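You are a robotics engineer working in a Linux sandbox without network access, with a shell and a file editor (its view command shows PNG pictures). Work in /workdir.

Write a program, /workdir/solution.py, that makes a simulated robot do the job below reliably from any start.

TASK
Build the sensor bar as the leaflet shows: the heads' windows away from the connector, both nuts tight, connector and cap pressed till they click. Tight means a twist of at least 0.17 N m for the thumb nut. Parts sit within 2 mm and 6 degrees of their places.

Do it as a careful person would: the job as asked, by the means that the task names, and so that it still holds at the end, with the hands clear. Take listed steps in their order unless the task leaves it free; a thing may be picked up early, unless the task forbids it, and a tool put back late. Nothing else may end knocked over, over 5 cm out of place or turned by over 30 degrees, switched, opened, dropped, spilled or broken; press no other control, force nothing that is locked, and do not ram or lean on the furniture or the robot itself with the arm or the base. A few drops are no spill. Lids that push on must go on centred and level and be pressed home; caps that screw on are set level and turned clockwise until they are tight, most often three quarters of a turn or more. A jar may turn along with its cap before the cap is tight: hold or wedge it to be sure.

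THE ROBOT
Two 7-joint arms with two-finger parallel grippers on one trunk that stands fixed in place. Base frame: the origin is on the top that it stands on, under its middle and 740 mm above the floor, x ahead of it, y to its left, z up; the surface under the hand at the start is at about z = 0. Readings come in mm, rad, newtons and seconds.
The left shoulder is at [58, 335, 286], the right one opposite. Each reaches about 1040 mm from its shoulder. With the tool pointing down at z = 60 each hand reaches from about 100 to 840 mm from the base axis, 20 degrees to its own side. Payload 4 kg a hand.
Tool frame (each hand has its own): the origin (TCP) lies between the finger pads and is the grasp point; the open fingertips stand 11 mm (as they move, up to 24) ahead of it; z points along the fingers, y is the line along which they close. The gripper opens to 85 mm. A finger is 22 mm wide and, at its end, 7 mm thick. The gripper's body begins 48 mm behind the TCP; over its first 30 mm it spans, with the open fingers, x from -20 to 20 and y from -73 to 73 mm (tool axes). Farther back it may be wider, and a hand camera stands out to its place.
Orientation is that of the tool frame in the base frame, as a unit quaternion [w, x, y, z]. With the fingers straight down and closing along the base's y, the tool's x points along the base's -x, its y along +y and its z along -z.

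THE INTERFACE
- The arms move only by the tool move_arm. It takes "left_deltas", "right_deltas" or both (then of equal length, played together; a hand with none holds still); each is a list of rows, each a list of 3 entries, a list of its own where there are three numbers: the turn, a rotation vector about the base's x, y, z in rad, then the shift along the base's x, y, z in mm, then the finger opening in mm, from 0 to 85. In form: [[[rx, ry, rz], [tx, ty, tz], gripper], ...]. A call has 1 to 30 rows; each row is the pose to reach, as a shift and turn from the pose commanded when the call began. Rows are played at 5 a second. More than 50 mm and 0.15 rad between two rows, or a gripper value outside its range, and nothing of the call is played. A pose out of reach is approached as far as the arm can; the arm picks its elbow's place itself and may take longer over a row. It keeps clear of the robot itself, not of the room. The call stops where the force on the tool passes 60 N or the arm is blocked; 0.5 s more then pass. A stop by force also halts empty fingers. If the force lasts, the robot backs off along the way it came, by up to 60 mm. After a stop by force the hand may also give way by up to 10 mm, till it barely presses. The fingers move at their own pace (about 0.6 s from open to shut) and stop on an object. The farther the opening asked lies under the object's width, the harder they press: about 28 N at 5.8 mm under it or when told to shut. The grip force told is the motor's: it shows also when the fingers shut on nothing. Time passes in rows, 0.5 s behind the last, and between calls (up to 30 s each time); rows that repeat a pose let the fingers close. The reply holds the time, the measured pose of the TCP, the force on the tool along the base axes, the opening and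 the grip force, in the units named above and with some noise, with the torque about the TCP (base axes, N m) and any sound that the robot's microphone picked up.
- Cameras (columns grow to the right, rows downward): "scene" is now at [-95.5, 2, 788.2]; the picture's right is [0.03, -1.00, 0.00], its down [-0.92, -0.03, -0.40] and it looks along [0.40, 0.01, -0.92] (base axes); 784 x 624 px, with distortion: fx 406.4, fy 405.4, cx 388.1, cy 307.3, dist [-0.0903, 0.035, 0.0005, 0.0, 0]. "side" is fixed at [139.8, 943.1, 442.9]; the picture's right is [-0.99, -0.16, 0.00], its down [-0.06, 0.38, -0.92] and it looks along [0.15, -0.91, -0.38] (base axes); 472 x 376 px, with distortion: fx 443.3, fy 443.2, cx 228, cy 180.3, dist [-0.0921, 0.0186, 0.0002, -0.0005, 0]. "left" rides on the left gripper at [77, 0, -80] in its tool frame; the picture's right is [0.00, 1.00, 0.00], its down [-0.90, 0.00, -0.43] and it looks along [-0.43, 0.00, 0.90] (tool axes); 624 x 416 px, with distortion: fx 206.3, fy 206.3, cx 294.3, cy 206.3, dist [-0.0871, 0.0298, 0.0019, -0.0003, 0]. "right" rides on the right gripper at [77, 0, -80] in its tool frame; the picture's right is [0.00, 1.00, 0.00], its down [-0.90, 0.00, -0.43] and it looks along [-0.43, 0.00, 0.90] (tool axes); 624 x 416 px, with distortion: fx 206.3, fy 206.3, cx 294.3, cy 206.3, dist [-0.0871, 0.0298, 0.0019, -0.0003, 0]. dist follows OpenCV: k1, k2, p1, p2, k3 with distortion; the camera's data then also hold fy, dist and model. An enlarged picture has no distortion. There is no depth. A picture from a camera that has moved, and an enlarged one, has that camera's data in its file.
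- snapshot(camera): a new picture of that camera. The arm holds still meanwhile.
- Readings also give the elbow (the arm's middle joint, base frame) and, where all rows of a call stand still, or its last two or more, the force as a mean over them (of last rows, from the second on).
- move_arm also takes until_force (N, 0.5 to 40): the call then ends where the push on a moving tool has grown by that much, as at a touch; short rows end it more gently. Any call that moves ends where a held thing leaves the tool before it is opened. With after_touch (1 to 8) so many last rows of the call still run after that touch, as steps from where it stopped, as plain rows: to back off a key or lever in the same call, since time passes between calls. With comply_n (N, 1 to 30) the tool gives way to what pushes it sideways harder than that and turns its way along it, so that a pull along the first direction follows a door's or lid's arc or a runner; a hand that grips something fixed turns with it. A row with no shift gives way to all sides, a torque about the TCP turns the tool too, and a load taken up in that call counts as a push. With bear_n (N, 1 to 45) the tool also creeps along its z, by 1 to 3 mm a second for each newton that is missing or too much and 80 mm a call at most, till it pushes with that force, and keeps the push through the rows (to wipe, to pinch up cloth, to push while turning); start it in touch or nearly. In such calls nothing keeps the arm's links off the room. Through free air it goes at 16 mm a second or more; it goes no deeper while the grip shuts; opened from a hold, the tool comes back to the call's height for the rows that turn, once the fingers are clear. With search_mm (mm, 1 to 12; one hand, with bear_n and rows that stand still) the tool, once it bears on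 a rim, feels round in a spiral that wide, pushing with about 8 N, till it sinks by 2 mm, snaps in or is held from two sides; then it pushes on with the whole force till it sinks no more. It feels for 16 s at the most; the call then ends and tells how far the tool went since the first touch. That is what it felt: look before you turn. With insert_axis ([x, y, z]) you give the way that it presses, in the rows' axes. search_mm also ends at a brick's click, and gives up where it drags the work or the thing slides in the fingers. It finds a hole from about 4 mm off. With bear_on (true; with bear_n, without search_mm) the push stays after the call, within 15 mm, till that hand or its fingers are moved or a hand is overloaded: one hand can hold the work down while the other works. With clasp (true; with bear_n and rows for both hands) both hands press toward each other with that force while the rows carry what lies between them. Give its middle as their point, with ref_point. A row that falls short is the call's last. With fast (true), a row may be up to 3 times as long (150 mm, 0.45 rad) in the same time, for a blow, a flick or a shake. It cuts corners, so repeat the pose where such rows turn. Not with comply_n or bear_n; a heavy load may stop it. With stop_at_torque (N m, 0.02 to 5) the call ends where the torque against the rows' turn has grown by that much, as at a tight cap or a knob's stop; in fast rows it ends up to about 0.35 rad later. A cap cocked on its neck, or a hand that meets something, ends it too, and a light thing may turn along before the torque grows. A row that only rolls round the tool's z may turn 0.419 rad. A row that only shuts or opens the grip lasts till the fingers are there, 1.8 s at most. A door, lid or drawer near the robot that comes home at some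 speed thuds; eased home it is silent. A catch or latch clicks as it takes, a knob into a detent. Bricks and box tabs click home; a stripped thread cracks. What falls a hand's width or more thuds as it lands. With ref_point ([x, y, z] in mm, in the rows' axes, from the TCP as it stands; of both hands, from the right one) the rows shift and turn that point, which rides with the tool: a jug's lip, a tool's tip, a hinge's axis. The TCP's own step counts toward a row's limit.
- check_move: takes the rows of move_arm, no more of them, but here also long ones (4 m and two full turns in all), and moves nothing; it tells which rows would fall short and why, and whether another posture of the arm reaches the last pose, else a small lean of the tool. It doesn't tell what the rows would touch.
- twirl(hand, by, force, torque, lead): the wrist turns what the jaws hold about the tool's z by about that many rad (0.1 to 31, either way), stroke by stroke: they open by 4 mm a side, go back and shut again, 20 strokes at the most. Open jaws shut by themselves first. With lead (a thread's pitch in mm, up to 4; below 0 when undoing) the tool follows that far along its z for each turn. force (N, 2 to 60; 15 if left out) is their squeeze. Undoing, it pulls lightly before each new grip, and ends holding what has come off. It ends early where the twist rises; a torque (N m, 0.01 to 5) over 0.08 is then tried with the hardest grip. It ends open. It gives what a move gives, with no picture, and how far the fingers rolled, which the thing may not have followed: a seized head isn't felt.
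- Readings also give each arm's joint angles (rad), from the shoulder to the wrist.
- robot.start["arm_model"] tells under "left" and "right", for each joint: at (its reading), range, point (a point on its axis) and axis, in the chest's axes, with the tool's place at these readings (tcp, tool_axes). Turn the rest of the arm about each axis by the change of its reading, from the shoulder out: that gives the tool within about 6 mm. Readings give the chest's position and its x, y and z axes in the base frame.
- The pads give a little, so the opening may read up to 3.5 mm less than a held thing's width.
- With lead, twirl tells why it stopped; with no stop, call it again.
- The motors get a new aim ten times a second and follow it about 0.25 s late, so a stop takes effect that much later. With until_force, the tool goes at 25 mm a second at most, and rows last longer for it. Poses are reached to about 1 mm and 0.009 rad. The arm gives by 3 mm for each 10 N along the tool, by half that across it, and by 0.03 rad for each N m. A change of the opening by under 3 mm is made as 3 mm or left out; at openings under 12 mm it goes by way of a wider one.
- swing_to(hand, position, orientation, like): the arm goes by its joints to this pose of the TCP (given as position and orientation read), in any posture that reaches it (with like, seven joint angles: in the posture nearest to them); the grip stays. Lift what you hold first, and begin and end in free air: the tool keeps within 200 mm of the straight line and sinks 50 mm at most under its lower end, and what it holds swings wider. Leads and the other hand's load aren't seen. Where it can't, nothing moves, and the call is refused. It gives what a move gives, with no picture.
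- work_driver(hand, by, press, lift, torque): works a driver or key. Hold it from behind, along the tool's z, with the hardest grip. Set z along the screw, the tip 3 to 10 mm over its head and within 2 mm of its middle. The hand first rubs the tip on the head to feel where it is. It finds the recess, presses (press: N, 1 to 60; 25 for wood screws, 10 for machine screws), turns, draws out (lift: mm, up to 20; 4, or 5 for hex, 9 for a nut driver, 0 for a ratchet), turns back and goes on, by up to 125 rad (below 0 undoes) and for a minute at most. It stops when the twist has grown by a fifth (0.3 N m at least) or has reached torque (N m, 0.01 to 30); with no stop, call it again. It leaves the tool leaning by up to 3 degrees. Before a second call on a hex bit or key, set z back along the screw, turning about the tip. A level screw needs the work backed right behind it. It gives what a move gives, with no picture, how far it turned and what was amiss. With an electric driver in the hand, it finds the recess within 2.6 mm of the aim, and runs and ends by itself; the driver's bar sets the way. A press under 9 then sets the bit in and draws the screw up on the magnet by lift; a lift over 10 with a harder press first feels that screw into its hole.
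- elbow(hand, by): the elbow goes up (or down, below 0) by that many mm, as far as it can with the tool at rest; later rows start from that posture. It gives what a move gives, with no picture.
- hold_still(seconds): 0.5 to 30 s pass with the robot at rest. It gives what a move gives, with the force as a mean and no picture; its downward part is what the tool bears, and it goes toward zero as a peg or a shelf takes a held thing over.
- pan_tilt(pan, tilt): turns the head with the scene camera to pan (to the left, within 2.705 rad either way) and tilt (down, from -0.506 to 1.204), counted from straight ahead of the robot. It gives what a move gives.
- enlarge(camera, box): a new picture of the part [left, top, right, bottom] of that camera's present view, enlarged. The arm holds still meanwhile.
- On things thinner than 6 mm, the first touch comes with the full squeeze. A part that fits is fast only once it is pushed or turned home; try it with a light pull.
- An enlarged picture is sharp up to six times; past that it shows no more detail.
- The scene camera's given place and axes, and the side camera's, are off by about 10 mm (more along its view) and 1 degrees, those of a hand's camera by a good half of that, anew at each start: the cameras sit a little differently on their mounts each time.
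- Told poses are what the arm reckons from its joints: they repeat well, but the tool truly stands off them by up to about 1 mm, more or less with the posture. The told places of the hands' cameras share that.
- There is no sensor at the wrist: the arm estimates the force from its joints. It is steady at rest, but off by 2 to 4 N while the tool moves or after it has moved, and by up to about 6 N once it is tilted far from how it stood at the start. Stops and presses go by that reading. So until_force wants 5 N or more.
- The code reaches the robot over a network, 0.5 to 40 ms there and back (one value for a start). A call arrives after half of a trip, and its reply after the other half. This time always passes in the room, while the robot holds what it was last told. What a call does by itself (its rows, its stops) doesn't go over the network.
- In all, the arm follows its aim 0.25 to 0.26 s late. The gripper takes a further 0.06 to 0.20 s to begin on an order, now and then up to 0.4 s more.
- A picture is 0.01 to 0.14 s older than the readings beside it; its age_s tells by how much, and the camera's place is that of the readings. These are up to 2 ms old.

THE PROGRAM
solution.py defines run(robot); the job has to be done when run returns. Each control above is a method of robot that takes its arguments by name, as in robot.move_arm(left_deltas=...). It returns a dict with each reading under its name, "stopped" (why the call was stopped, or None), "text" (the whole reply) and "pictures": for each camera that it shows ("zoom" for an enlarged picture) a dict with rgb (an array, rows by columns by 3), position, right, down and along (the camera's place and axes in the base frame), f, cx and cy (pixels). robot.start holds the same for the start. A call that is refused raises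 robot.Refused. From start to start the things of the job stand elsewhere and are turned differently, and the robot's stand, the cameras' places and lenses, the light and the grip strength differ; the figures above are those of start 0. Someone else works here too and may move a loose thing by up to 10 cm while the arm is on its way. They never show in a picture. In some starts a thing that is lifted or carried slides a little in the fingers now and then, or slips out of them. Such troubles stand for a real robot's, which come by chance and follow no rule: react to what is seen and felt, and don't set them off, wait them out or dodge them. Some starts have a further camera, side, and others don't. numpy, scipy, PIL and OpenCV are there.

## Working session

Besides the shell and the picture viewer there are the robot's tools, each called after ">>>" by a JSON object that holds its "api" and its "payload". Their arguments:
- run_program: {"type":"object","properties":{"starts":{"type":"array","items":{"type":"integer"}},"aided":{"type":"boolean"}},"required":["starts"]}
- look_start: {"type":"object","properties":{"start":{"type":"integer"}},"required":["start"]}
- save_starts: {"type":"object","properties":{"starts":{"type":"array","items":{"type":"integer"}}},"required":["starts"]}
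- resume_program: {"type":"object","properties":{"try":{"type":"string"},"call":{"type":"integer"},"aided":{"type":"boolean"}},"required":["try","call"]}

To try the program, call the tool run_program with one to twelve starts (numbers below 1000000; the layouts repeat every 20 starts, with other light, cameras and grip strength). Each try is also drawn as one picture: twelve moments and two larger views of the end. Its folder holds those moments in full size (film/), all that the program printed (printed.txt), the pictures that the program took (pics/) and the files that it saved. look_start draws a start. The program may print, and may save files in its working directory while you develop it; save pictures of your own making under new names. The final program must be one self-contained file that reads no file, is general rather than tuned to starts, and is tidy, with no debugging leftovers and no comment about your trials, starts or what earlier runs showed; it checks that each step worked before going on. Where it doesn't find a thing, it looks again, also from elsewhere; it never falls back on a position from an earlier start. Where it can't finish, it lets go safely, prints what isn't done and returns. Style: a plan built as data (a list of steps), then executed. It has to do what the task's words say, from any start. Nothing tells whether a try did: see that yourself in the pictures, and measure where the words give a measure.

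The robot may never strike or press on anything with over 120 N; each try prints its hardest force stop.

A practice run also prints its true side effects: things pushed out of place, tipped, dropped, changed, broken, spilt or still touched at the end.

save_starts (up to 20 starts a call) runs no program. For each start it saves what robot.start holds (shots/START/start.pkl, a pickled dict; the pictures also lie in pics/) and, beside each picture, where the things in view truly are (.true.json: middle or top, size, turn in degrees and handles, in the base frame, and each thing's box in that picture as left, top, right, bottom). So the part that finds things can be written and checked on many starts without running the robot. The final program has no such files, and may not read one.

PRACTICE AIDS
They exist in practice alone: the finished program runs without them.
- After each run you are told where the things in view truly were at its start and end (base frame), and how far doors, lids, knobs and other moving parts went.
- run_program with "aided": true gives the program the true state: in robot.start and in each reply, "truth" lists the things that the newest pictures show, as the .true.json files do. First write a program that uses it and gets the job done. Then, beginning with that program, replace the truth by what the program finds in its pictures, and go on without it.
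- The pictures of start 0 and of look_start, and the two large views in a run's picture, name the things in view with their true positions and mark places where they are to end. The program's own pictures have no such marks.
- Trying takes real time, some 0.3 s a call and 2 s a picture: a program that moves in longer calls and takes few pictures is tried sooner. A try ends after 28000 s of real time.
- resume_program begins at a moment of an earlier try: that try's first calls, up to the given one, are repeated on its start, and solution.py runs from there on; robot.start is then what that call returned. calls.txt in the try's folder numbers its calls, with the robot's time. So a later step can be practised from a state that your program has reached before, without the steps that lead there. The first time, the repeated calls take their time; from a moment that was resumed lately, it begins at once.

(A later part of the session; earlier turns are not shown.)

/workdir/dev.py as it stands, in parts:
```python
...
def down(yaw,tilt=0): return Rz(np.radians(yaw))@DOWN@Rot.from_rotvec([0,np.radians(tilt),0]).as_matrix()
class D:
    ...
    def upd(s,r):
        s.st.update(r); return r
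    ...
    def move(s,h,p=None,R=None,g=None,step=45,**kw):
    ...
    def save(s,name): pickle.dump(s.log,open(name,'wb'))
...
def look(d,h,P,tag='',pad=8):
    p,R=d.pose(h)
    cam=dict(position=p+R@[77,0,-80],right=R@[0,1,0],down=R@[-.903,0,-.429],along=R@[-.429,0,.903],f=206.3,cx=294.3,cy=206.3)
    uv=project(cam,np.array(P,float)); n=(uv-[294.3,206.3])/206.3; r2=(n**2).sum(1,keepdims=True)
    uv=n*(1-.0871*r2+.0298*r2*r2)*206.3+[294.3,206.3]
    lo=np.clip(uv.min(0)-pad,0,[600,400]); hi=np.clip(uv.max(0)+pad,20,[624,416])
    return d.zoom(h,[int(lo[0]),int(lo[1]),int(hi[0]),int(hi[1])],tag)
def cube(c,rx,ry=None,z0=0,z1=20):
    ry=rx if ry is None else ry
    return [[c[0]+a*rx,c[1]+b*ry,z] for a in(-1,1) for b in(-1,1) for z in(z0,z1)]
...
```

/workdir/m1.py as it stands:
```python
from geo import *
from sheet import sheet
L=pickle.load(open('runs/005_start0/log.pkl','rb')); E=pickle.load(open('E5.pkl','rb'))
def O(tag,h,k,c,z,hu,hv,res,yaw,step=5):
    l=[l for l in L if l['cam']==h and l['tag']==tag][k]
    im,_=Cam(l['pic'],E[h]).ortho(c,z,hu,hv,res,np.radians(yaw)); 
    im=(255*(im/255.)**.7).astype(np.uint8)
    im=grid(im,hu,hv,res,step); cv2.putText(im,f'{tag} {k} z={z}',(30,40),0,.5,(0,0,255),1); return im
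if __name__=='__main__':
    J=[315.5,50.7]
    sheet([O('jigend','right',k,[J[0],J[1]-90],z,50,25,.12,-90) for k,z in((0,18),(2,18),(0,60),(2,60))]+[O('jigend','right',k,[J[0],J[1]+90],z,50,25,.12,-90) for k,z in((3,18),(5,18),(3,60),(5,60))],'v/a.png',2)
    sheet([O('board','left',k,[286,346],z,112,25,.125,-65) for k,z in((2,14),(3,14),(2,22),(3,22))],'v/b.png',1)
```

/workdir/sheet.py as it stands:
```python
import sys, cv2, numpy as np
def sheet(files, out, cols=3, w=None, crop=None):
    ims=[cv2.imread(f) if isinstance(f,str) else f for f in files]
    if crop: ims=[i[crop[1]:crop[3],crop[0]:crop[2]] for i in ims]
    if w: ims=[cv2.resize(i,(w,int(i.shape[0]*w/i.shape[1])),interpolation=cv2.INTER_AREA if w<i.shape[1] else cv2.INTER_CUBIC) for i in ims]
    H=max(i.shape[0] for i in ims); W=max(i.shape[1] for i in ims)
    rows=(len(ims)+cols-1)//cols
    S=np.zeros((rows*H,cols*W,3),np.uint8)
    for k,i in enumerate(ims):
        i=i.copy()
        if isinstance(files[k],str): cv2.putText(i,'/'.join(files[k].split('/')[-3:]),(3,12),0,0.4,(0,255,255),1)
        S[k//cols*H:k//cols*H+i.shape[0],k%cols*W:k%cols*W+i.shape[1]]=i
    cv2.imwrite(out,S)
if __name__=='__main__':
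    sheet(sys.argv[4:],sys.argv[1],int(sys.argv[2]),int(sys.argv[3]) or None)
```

View /workdir/v/a.png

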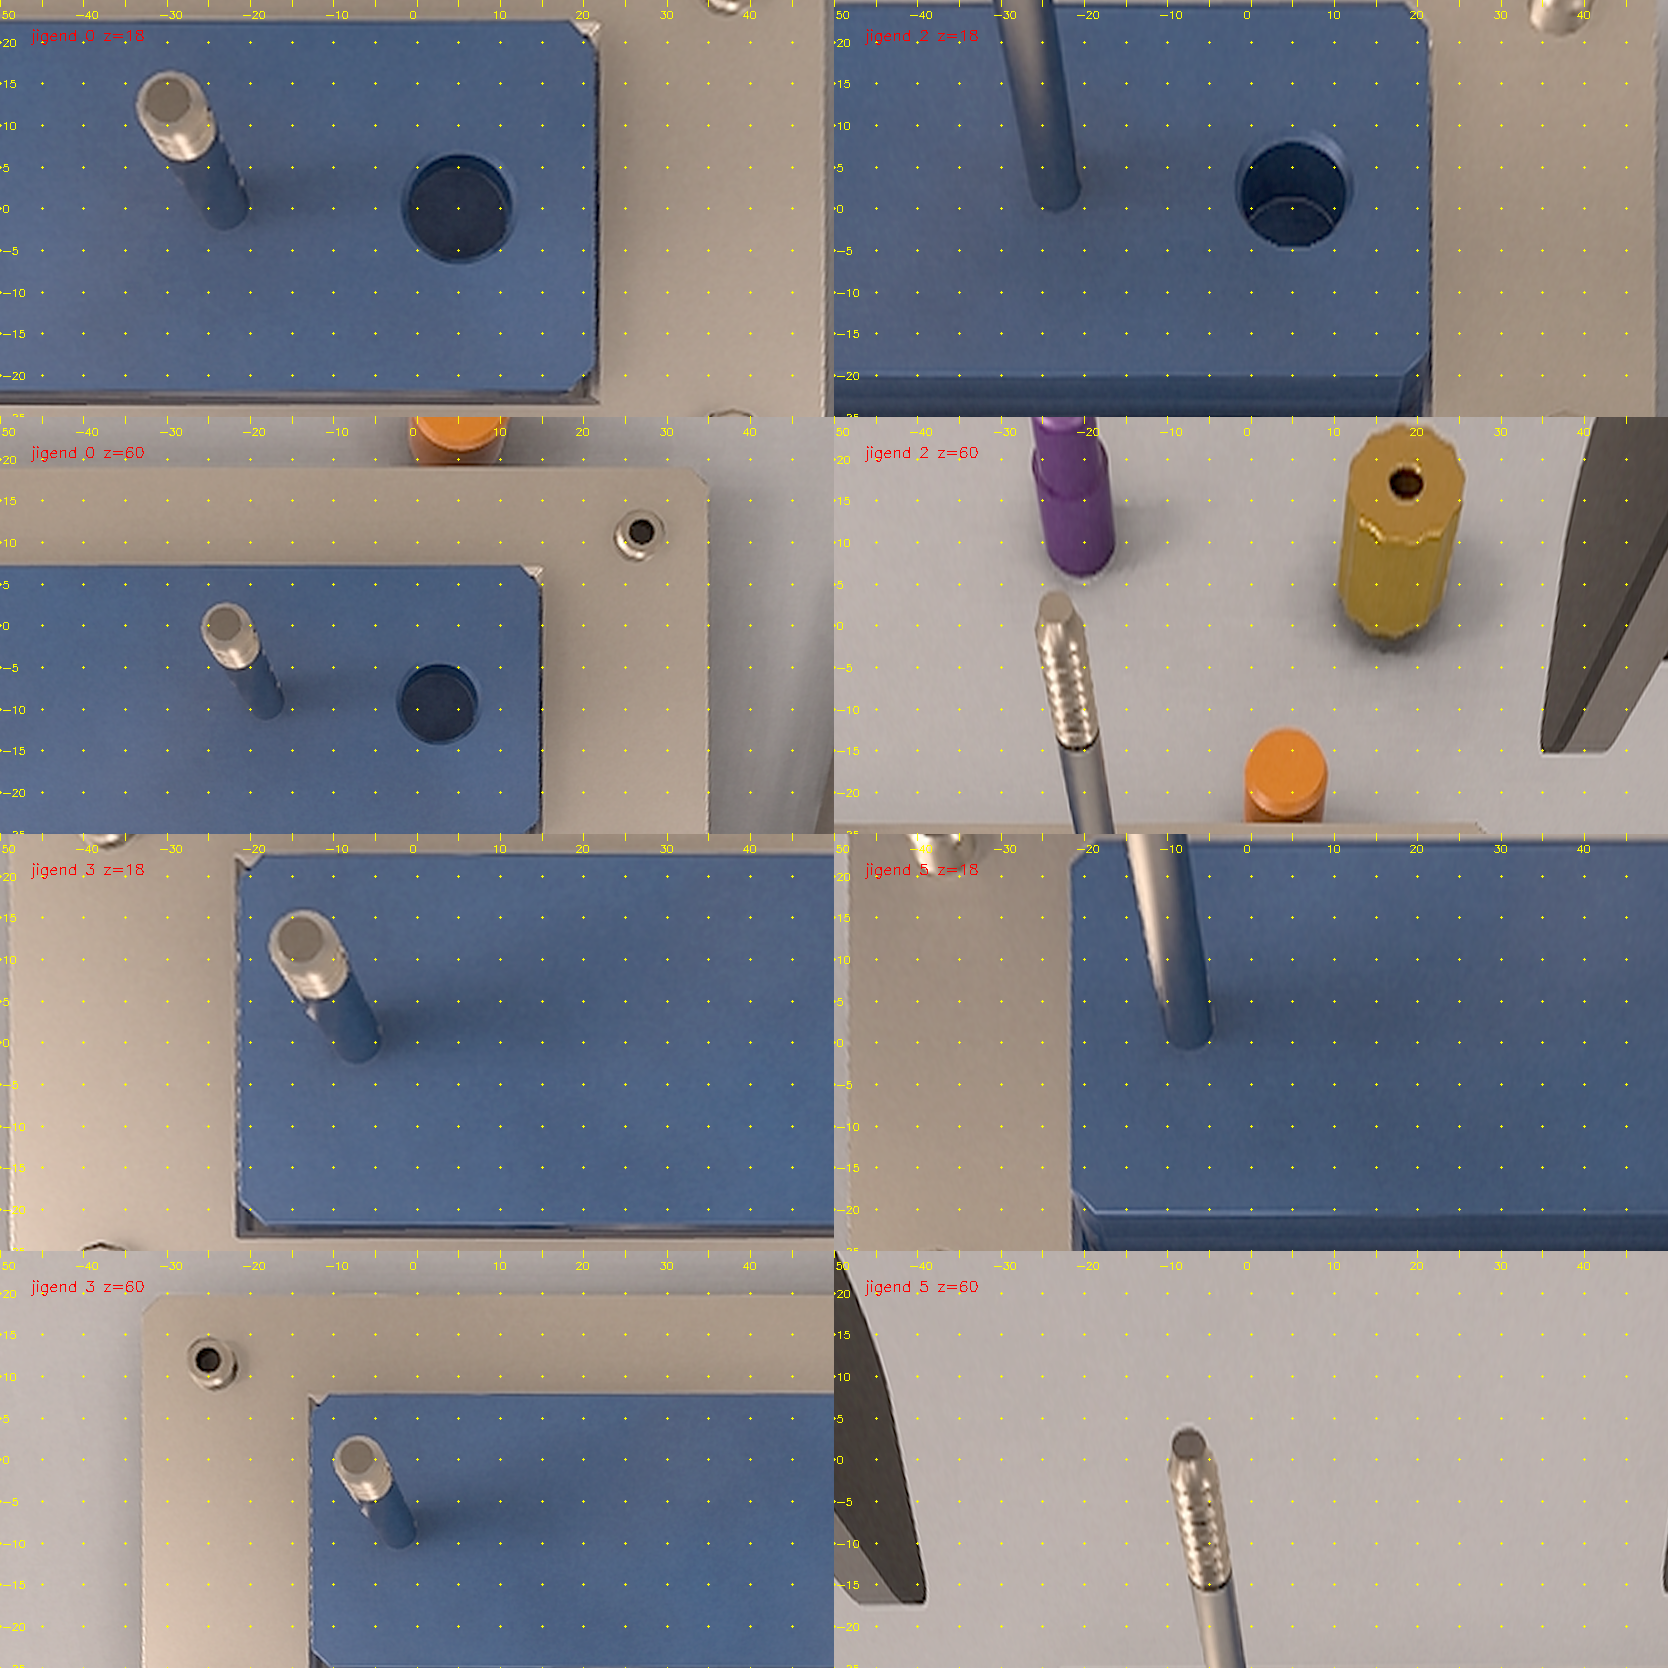

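View /workdir/v/b.png

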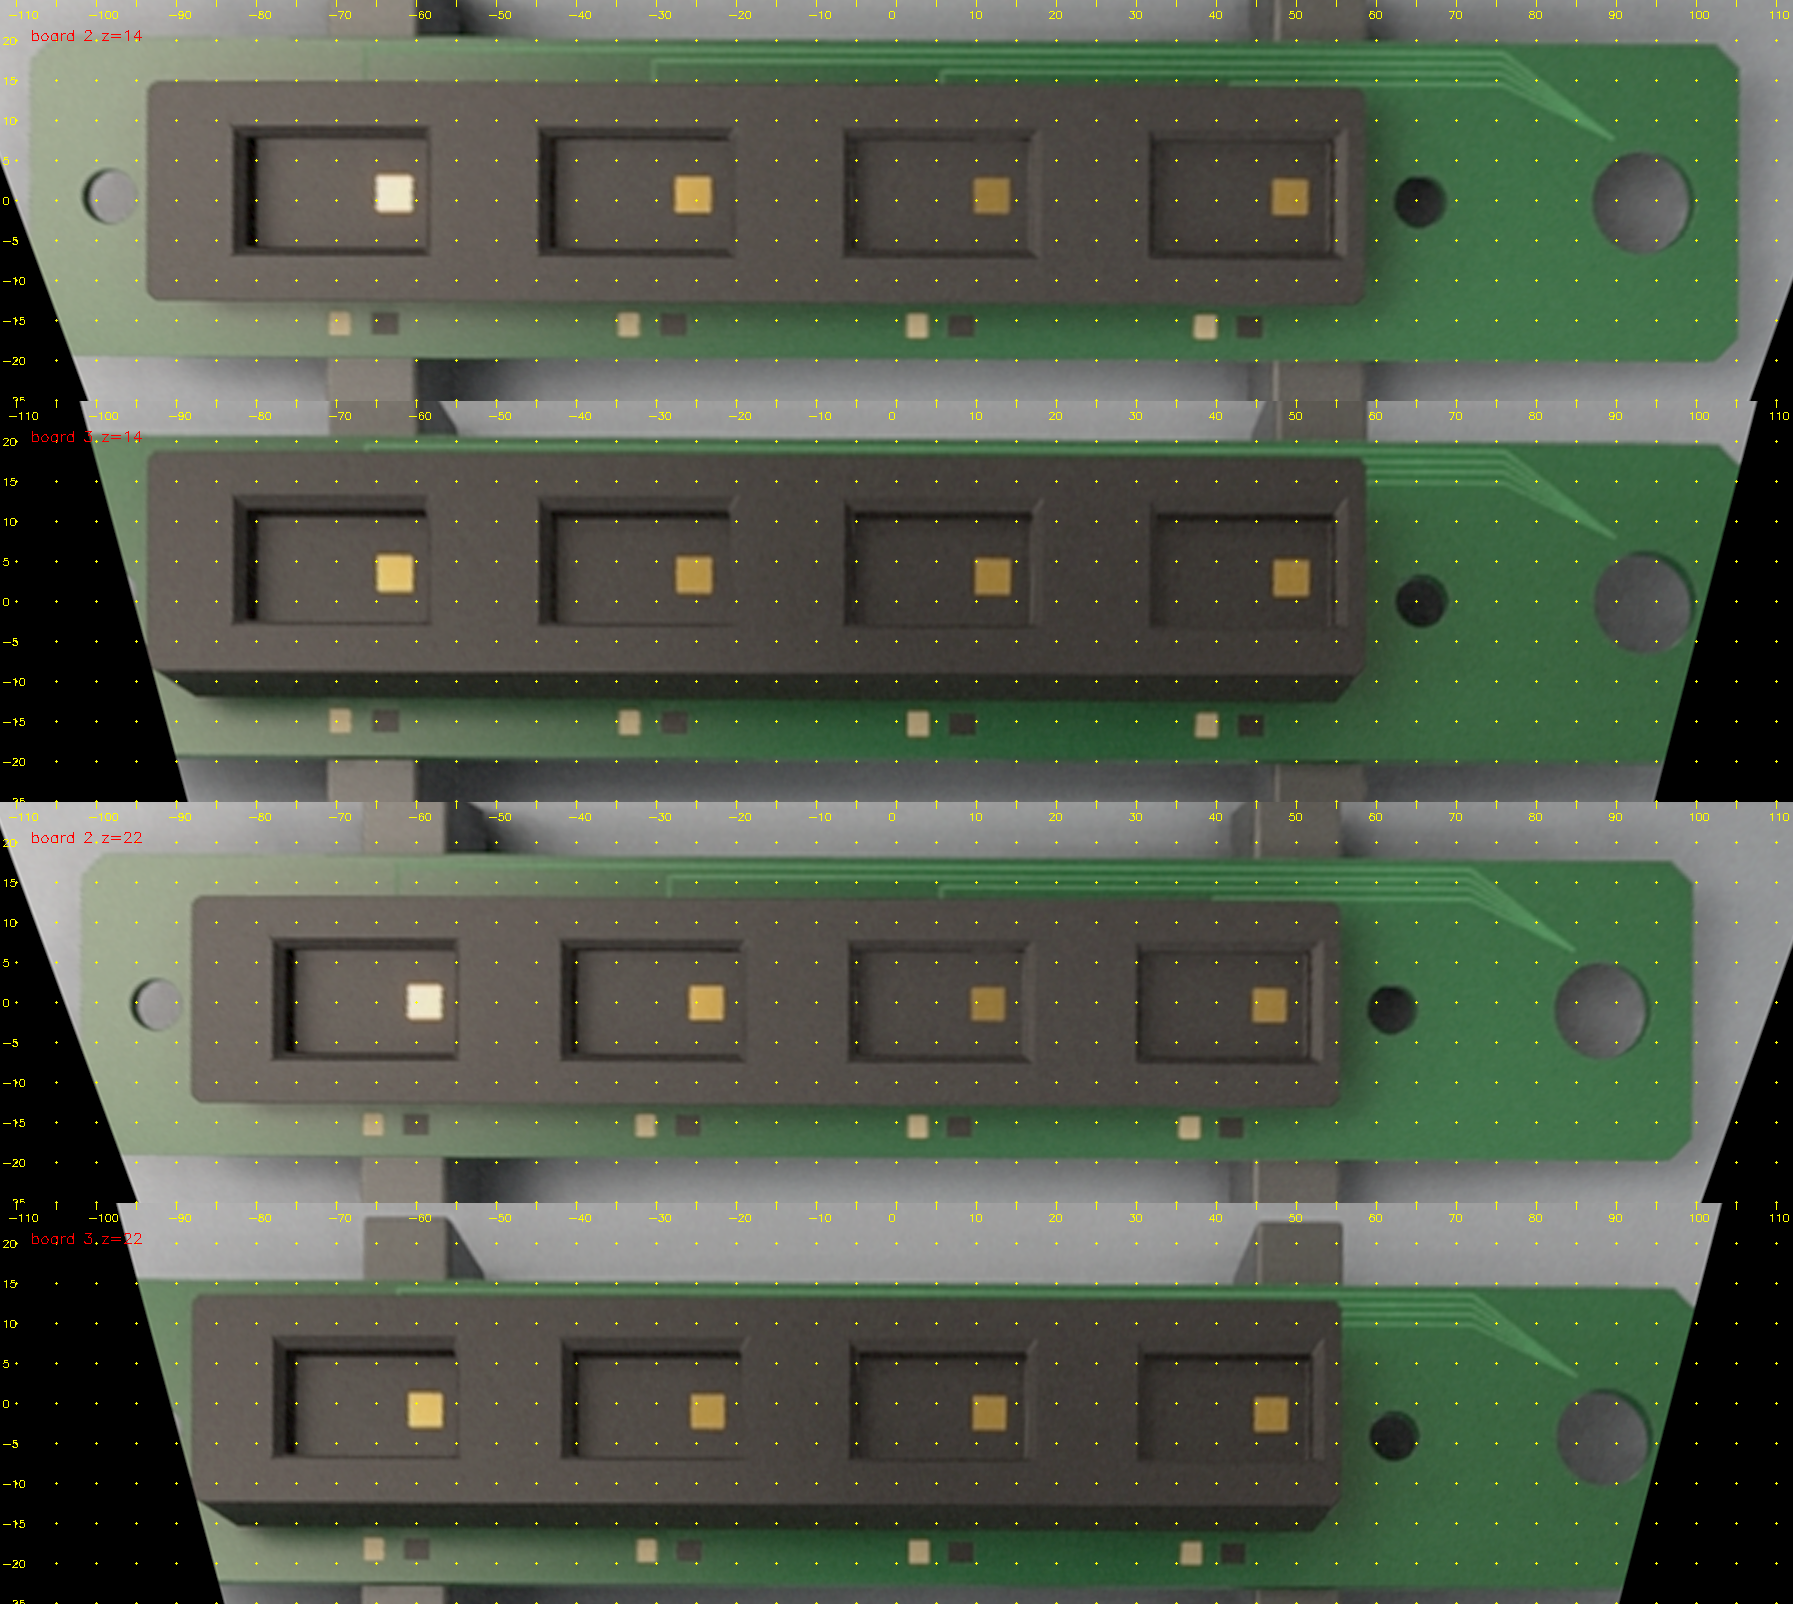

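```bash
cd /workdir; cat > m2.py <<'EOF'
from m1 import *
sheet([O('baffle','left',k,[516,384],z,100,25,.125,-63) for k,z in((2,24),(3,24))]+[O('cover','left',k,[212,317],z,100,25,.125,-65) for k,z in((4,20),)],'v/a.png',1)
ims=[O('head','right',k,[195,-126],29,15,15,.07,-103,2) for k in(0,1)]+[O('nut','right',k,[423,-73],14,15,15,.07,0,2) for k in(0,1)]+[O('lens','right',1,[437,-4],z,15,15,.07,0,2) for z in(16,9,0)]+[O('cap','right',0,[367,-49],14,15,15,.07,0,2)]+[O('conn','right',0,[110,-402],9.5,15,15,.07,0,2)]
sheet(ims,'v/b.png',4)
EOF
python3 m2.py
```

```text
(no output)
```

View /workdir/v/a.png

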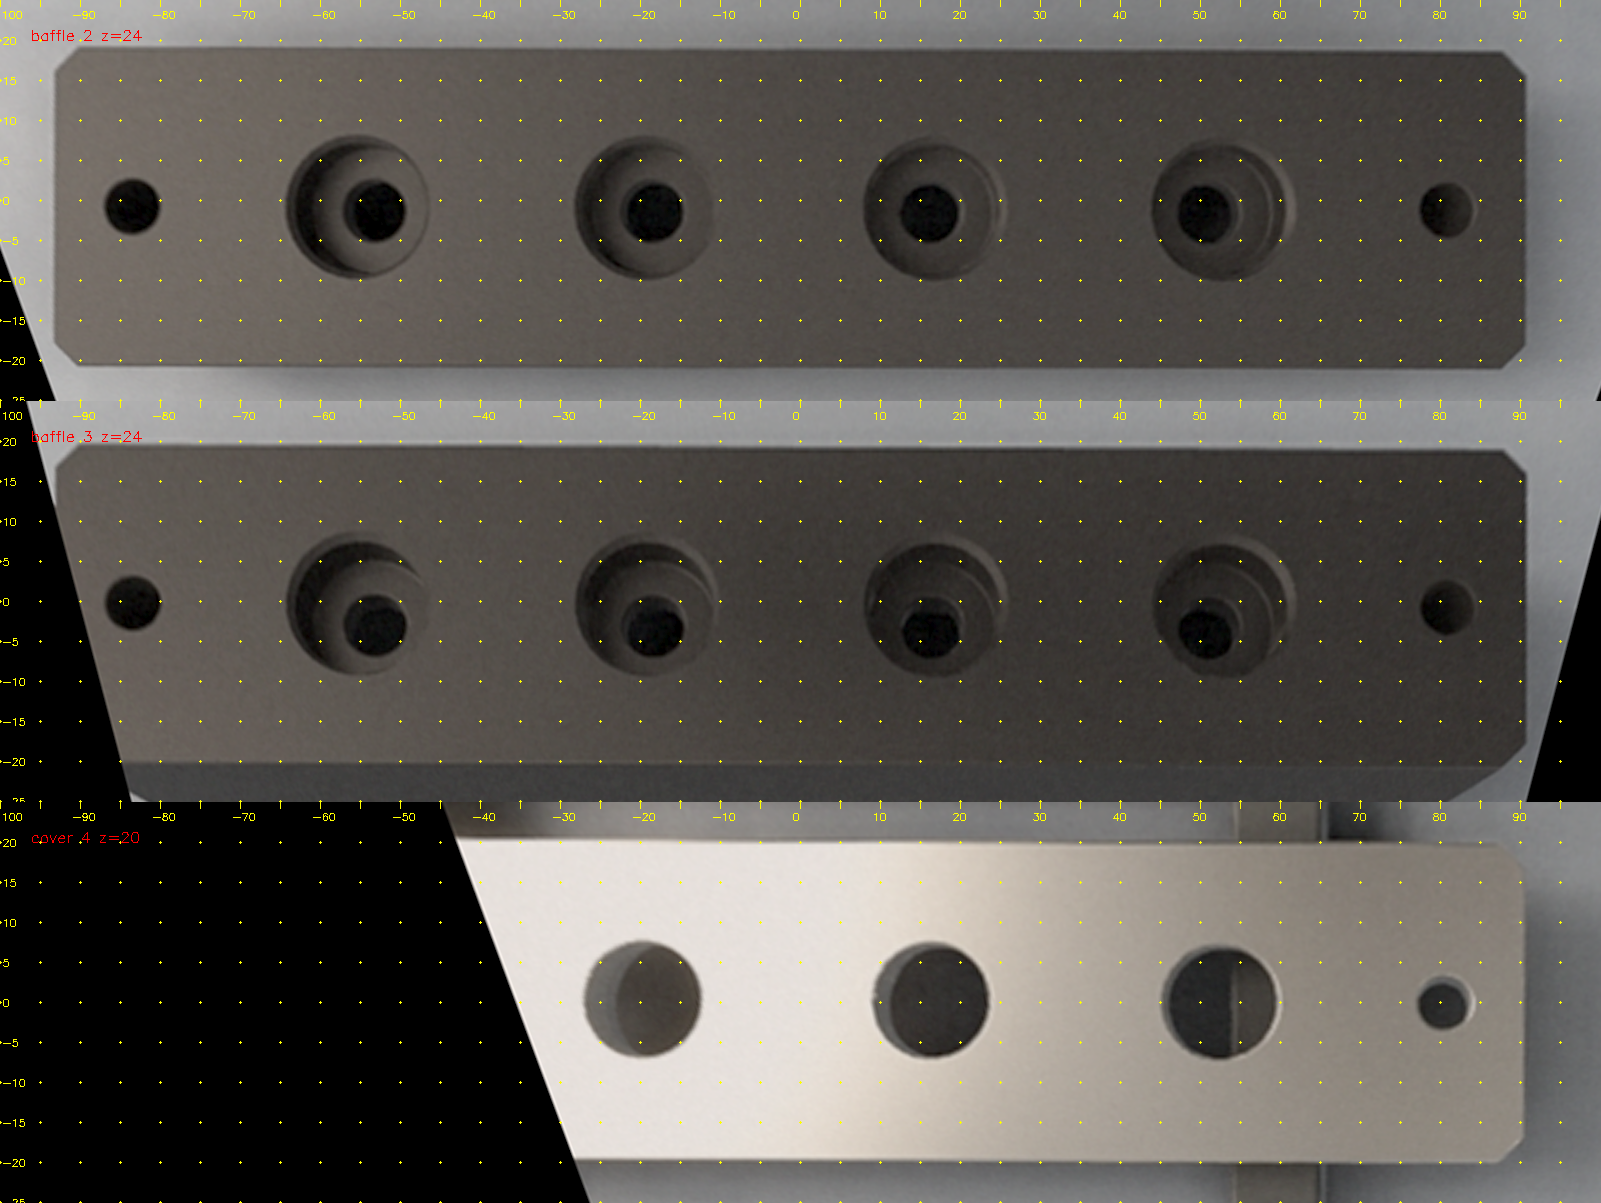

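View /workdir/v/b.png

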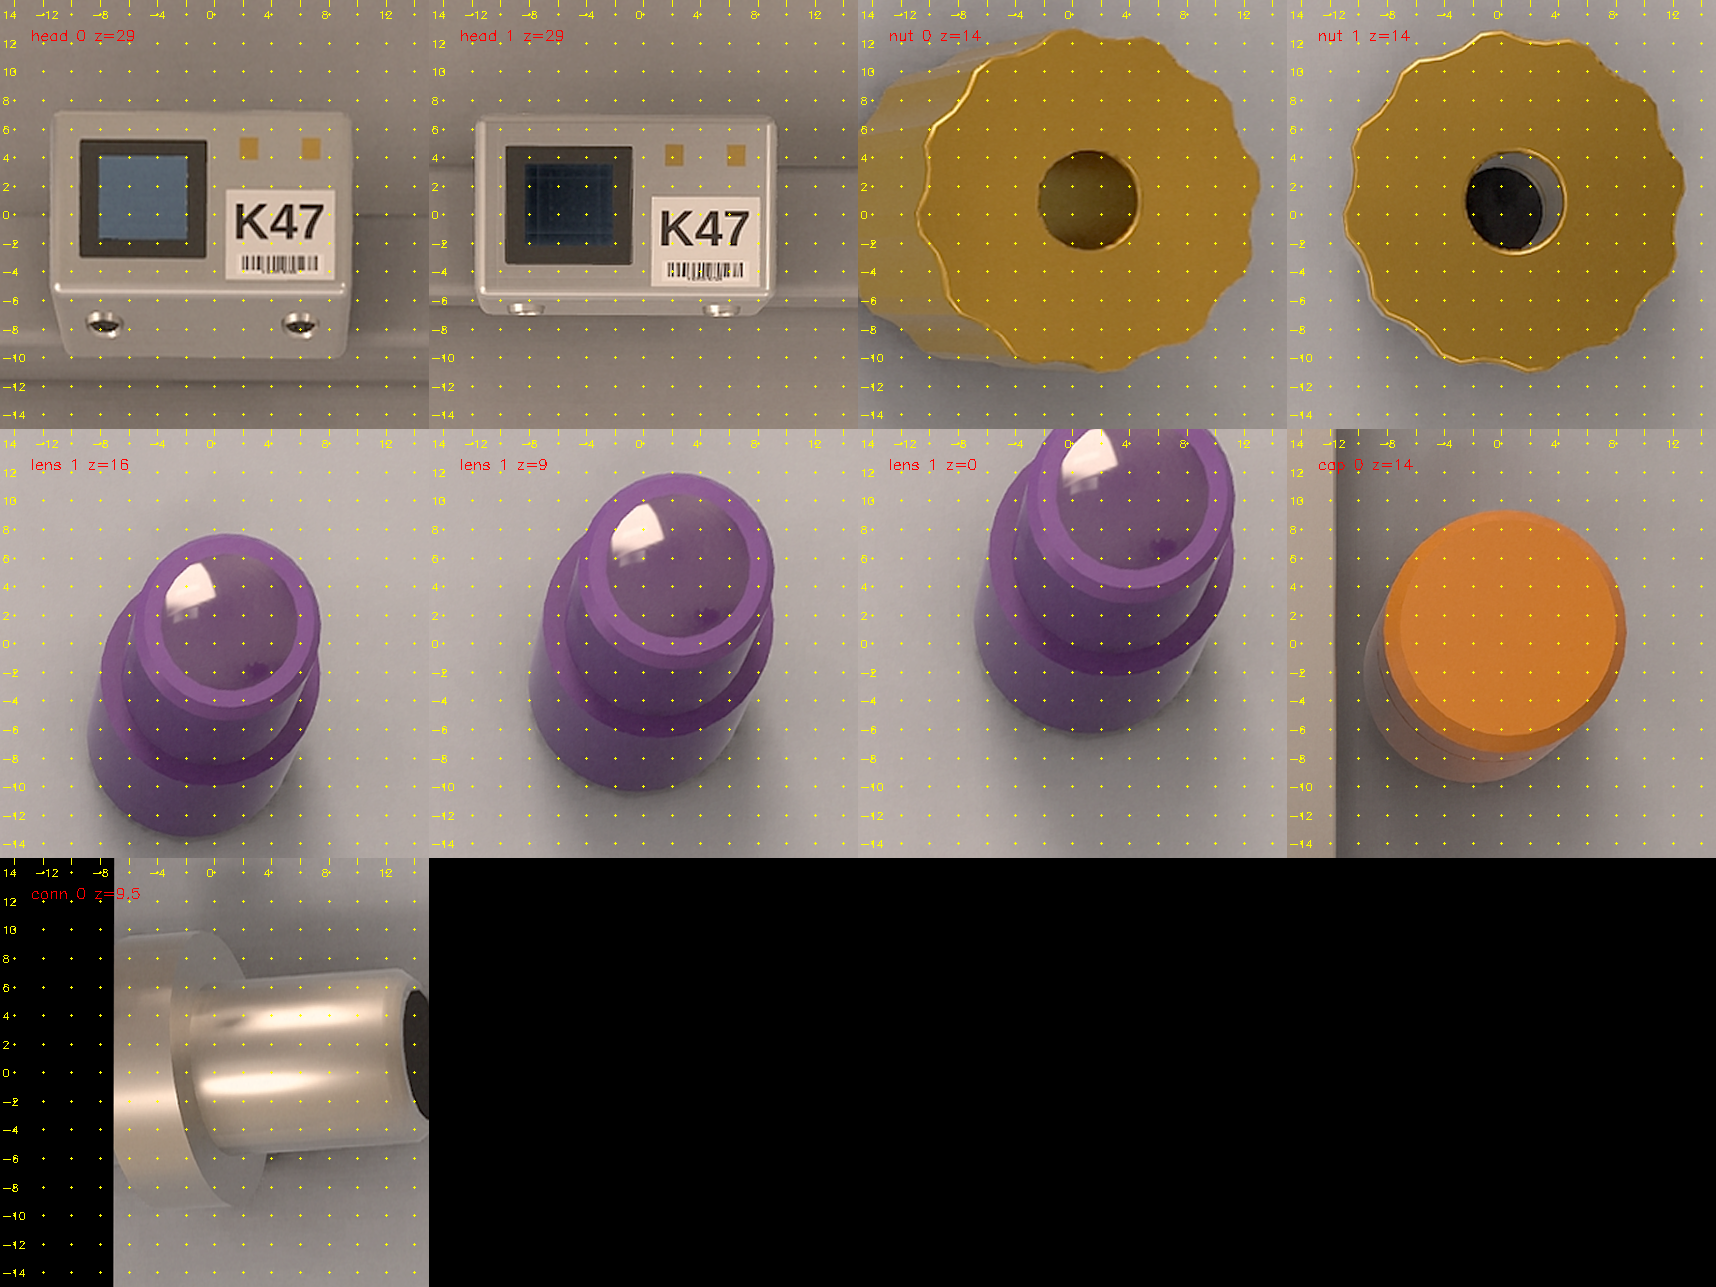

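```bash
cd /workdir; cat > solution.py <<'EOF'
import sys; sys.path.insert(0,'/workdir')
from dev import *
def run(robot):
    d=D(robot); h='right'
    def P(t,r): 
        d.upd(r); print(t,r['clock'],r[h+'_position'],r[h+'_orientation'],r[h+'_force'],r[h+'_opening'],r[h+'_grasp_force'],r['stopped'])
    d.move(h,[380,-250,120],down(0))
    for i in range(4): P('hold',robot.hold_still(seconds=0.5))
    for i in range(6): P('zero',robot.move_arm(right_deltas=[[[0,0,0],[0,0,0],85]]))
    for i in range(3): P('zero3',robot.move_arm(right_deltas=[[[0,0,0],[0,0,0],85]]*3))
    for i in range(6): P('x+.3',robot.move_arm(right_deltas=[[[0,0,0],[0.3,0,0],85]]))
    for i in range(6): P('z-2',robot.move_arm(right_deltas=[[[0,0,0],[0,0,-2],85]]))
    for i in range(4): P('z-5slow',robot.move_arm(right_deltas=[[[0,0,0],[0,0,-k],85] for k in range(1,6)]))
    for i in range(4): P('z-5uf',robot.move_arm(right_deltas=[[[0,0,0],[0,0,-5],85]],until_force=8))
    d.move(h,[420,-280,40],down(0))
    for g in (85,60,40,26,16,8,0):
        d.move(h,[420,-280,32],down(0),g); 
        r=robot.move_arm(right_deltas=[[[0,0,0],[0,0,-k],g] for k in range(1,26)],until_force=5); P('touch %d'%g,r)
        P('hold',robot.hold_still(seconds=0.5))
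    print(r['text'])
    d.move(h,[420,-280,150],down(0),85)
    t=time.time()
    r=robot.swing_to(hand=h,position=[315,50,150],orientation=[0,0,1,0],like=[0.9,0.6,0,1.6,0,1,2.2]); P('swing',r); print(r['text'],time.time()-t)
    r=robot.swing_to(hand=h,position=[315,50,150],orientation=[0,0,1,0],like=[0.4,0.7,-.9,1.6,.6,1.1,1.6]); P('swing',r); print(r[h+'_joint angles'],time.time()-t)
    r=robot.swing_to(hand=h,position=[330,-150,200],orientation=[0,0,1,0],like=[0.6,0.4,0,1.6,0,1.1,2.2]); P('swing',r); print(r[h+'_joint angles'],time.time()-t)
    # side pictures of the right gripper
    d.move('left',[330,200,150],Rot.from_rotvec([-1.2,0,0]).as_matrix()@down(-90))
    for yaw in (0,90):
        for g in (85,40,16):
            d.move(h,[330,-100,120],down(yaw),g); d.move(h,None,None,g)
            look(d,'left',cube([330,-100],100,30,90,300),'grip')
    d.save('log.pkl')
EOF
```

```text
(no output)
```

>>> {"api": "run_program", "payload": {"starts": [0]}}

```text
start 0: the program ran to its end; ended at 99 s after 79 calls; force stops 0; side effects: none; picture: runs/006_start0/film.png
truly, at the start (base frame, mm): circuit board middle [286.0, 346.0, 17.0], turned -65.0 degrees; light baffle middle [516.0, 384.0, 12.0], turned -63.0 degrees; cover plate middle [212.0, 317.0, 16.0], turned -65.0 degrees; sensor head middle [195.0, -126.0, 24.0], turned -103.0 degrees; red lens middle [459.0, -377.0, 8.0], turned -130.0 degrees; sensor head middle [184.0, -174.0, 24.0], turned -103.0 degrees; green lens middle [176.0, -27.0, 8.0], turned 98.0 degrees; sensor head middle [172.0, -223.0, 24.0], turned -103.0 degrees; yellow lens middle [466.0, -155.0, 8.0], turned 59.0 degrees; sensor head middle [161.0, -272.0, 24.0], turned -103.0 degrees; purple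 lens middle [437.0, -4.0, 8.0], turned -10.0 degrees; thumb nut middle [209.0, 19.0, 7.0], turned -9.0 degrees; thumb nut middle [423.0, -73.0, 7.0], turned 135.0 degrees; round connector middle [110.0, -402.0, 10.0], turned 4.0 degrees; connector cap middle [367.0, -49.0, 7.0], turned 179.0 degrees; leaflet middle [611.0, -48.0, 133.0], turned -94.0 degrees
truly, at the end (base frame, mm): circuit board middle [286.0, 346.0, 17.0], turned -65.0 degrees; light baffle middle [516.0, 384.0, 12.0], turned -63.0 degrees; cover plate middle [212.0, 317.0, 16.0], turned -65.0 degrees; sensor head middle [195.0, -126.0, 24.0], turned -103.0 degrees; red lens middle [459.0, -377.0, 8.0], turned -130.0 degrees; sensor head middle [184.0, -174.0, 24.0], turned -103.0 degrees; green lens middle [176.0, -27.0, 8.0], turned 98.0 degrees; sensor head middle [172.0, -223.0, 24.0], turned -103.0 degrees; yellow lens middle [466.0, -155.0, 8.0], turned 59.0 degrees; sensor head middle [161.0, -272.0, 24.0], turned -103.0 degrees; purple lens middle [437.0, -4.0, 8.0], turned -10.0 degrees; thumb nut middle [209.0, 19.0, 7.0], turned -9.0 degrees; thumb nut middle [423.0, -73.0, 7.0], turned 135.0 degrees; round connector middle [110.0, -402.0, 10.0], turned 4.0 degrees; connector cap middle [367.0, -49.0, 7.0], turned 179.0 degrees; bar base middle [315.0, 50.0, 34.0], turned -90.0 degrees
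 -2.494, 2.354, 1.264, 1.55, 3.042] pics [] 1.7s
move right [ 330. -100.  120.] -> [329.6, -99.5, 119.5] ang err [ 0.11  0.   -0.11] None F [-0.6, -0.2, 0.4] op 85.1 q [0.515, 0.405, -0.248, 2.075, 0.157, 0.679, 2.278] pics [] 0.4s
move right [329.6 -99.5 119.5] -> [329.7, -99.8, 119.8] ang err [-0.11  0.11 -0.  ] None F [-0.6, -0.3, 0.4] op 85.1 q [0.513, 0.403, -0.248, 2.077, 0.157, 0.677, 2.279] pics [] 0.6s
zoom grip (414, 624, 3) 568.3 487.6 118.4 0.8s
move right [ 330. -100.  120.] -> [329.8, -99.8, 119.8] ang err [ 0.   -0.46 -0.11] None F [-0.2, -0.2, 0.1] op 40.3 q [0.504, 0.407, -0.253, 2.07, 0.15, 0.686, 2.288] pics [] 0.4s
move right [329.8 -99.8 119.8] -> [329.8, -99.8, 119.8] ang err [0. 0. 0.] None F [-0.1, -0.3, 0.2] op 40.3 q [0.504, 0.407, -0.253, 2.07, 0.15, 0.686, 2.288] pics [] 0.3s
zoom grip (414, 624, 3) 568.3 487.6 118.4 0.6s
move right [ 330. -100.  120.] -> [330.6, -99.7, 119.8] ang err [ 0.    0.11 -0.11] None F [-0.3, 0.1, 0.4] op 16.3 q [0.511, 0.405, -0.25, 2.075, 0.157, 0.679, 2.281] pics [] 0.4s
move right [330.6 -99.7 119.8] -> [330.6, -99.7, 119.8] ang err [0. 0. 0.] None F [-0.4, 0.2, 0.4] op 16.3 q [0.511, 0.405, -0.25, 2.075, 0.157, 0.679, 2.281] pics [] 0.2s
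zoom grip (414, 624, 3) 568.3 487.6 118.4 0.6s
move right [ 330. -100.  120.] -> [330.3, -100.4, 120.3] ang err [-0.49  0.    0.32] None F [-0.5, 1.1, -0.5] op 85.1 q [-0.124, 0.801, -1.292, 2.059, 0.923, 1.037, 3.065] pics [] 1.0s
move right [ 330.3 -100.4  120.3] -> [330.1, -100.6, 120.5] ang err [ 0.08 -0.08 -0.  ] None F [-0.3, 1.0, -0.6] op 85.1 q [-0.122, 0.799, -1.292, 2.059, 0.923, 1.037, 3.063] pics [] 0.6s
zoom grip (414, 624, 3) 568.3 487.6 118.4 0.6s
move right [ 330. -100.  120.] -> [329.9, -100.3, 119.7] ang err [ 0.16 -0.   -0.16] None F [-0.2, 0.7, 0.0] op 39.6 q [-0.117, 0.822, -1.311, 2.054, 0.942, 1.068, 3.046] pics [] 0.4s
move right [ 329.9 -100.3  119.7] -> [329.9, -100.3, 119.8] ang err [0. 0. 0.] None F [-0.2, 0.7, 0.0] op 39.6 q [-0.117, 0.822, -1.311, 2.054, 0.942, 1.068, 3.046] pics [] 0.3s
zoom grip (414, 624, 3) 568.3 487.6 118.4 0.6s
move right [ 330. -100.  120.] -> [329.9, -100.3, 119.7] ang err [ 0.16 -0.   -0.16] None F [-0.2, 1.1, -0.2] op 15.5 q [-0.12, 0.838, -1.328, 2.054, 0.956, 1.086, 3.032] pics [] 0.4s
move right [ 329.9 -100.3  119.7] -> [329.9, -100.3, 119.7] ang err [0. 0. 0.] None F [-0.2, 1.1, -0.2] op 15.5 q [-0.12, 0.838, -1.328, 2.054, 0.956, 1.086, 3.032] pics [] 0.3s
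zoom grip (414, 624, 3) 568.3 487.6 118.4 0.6s
```

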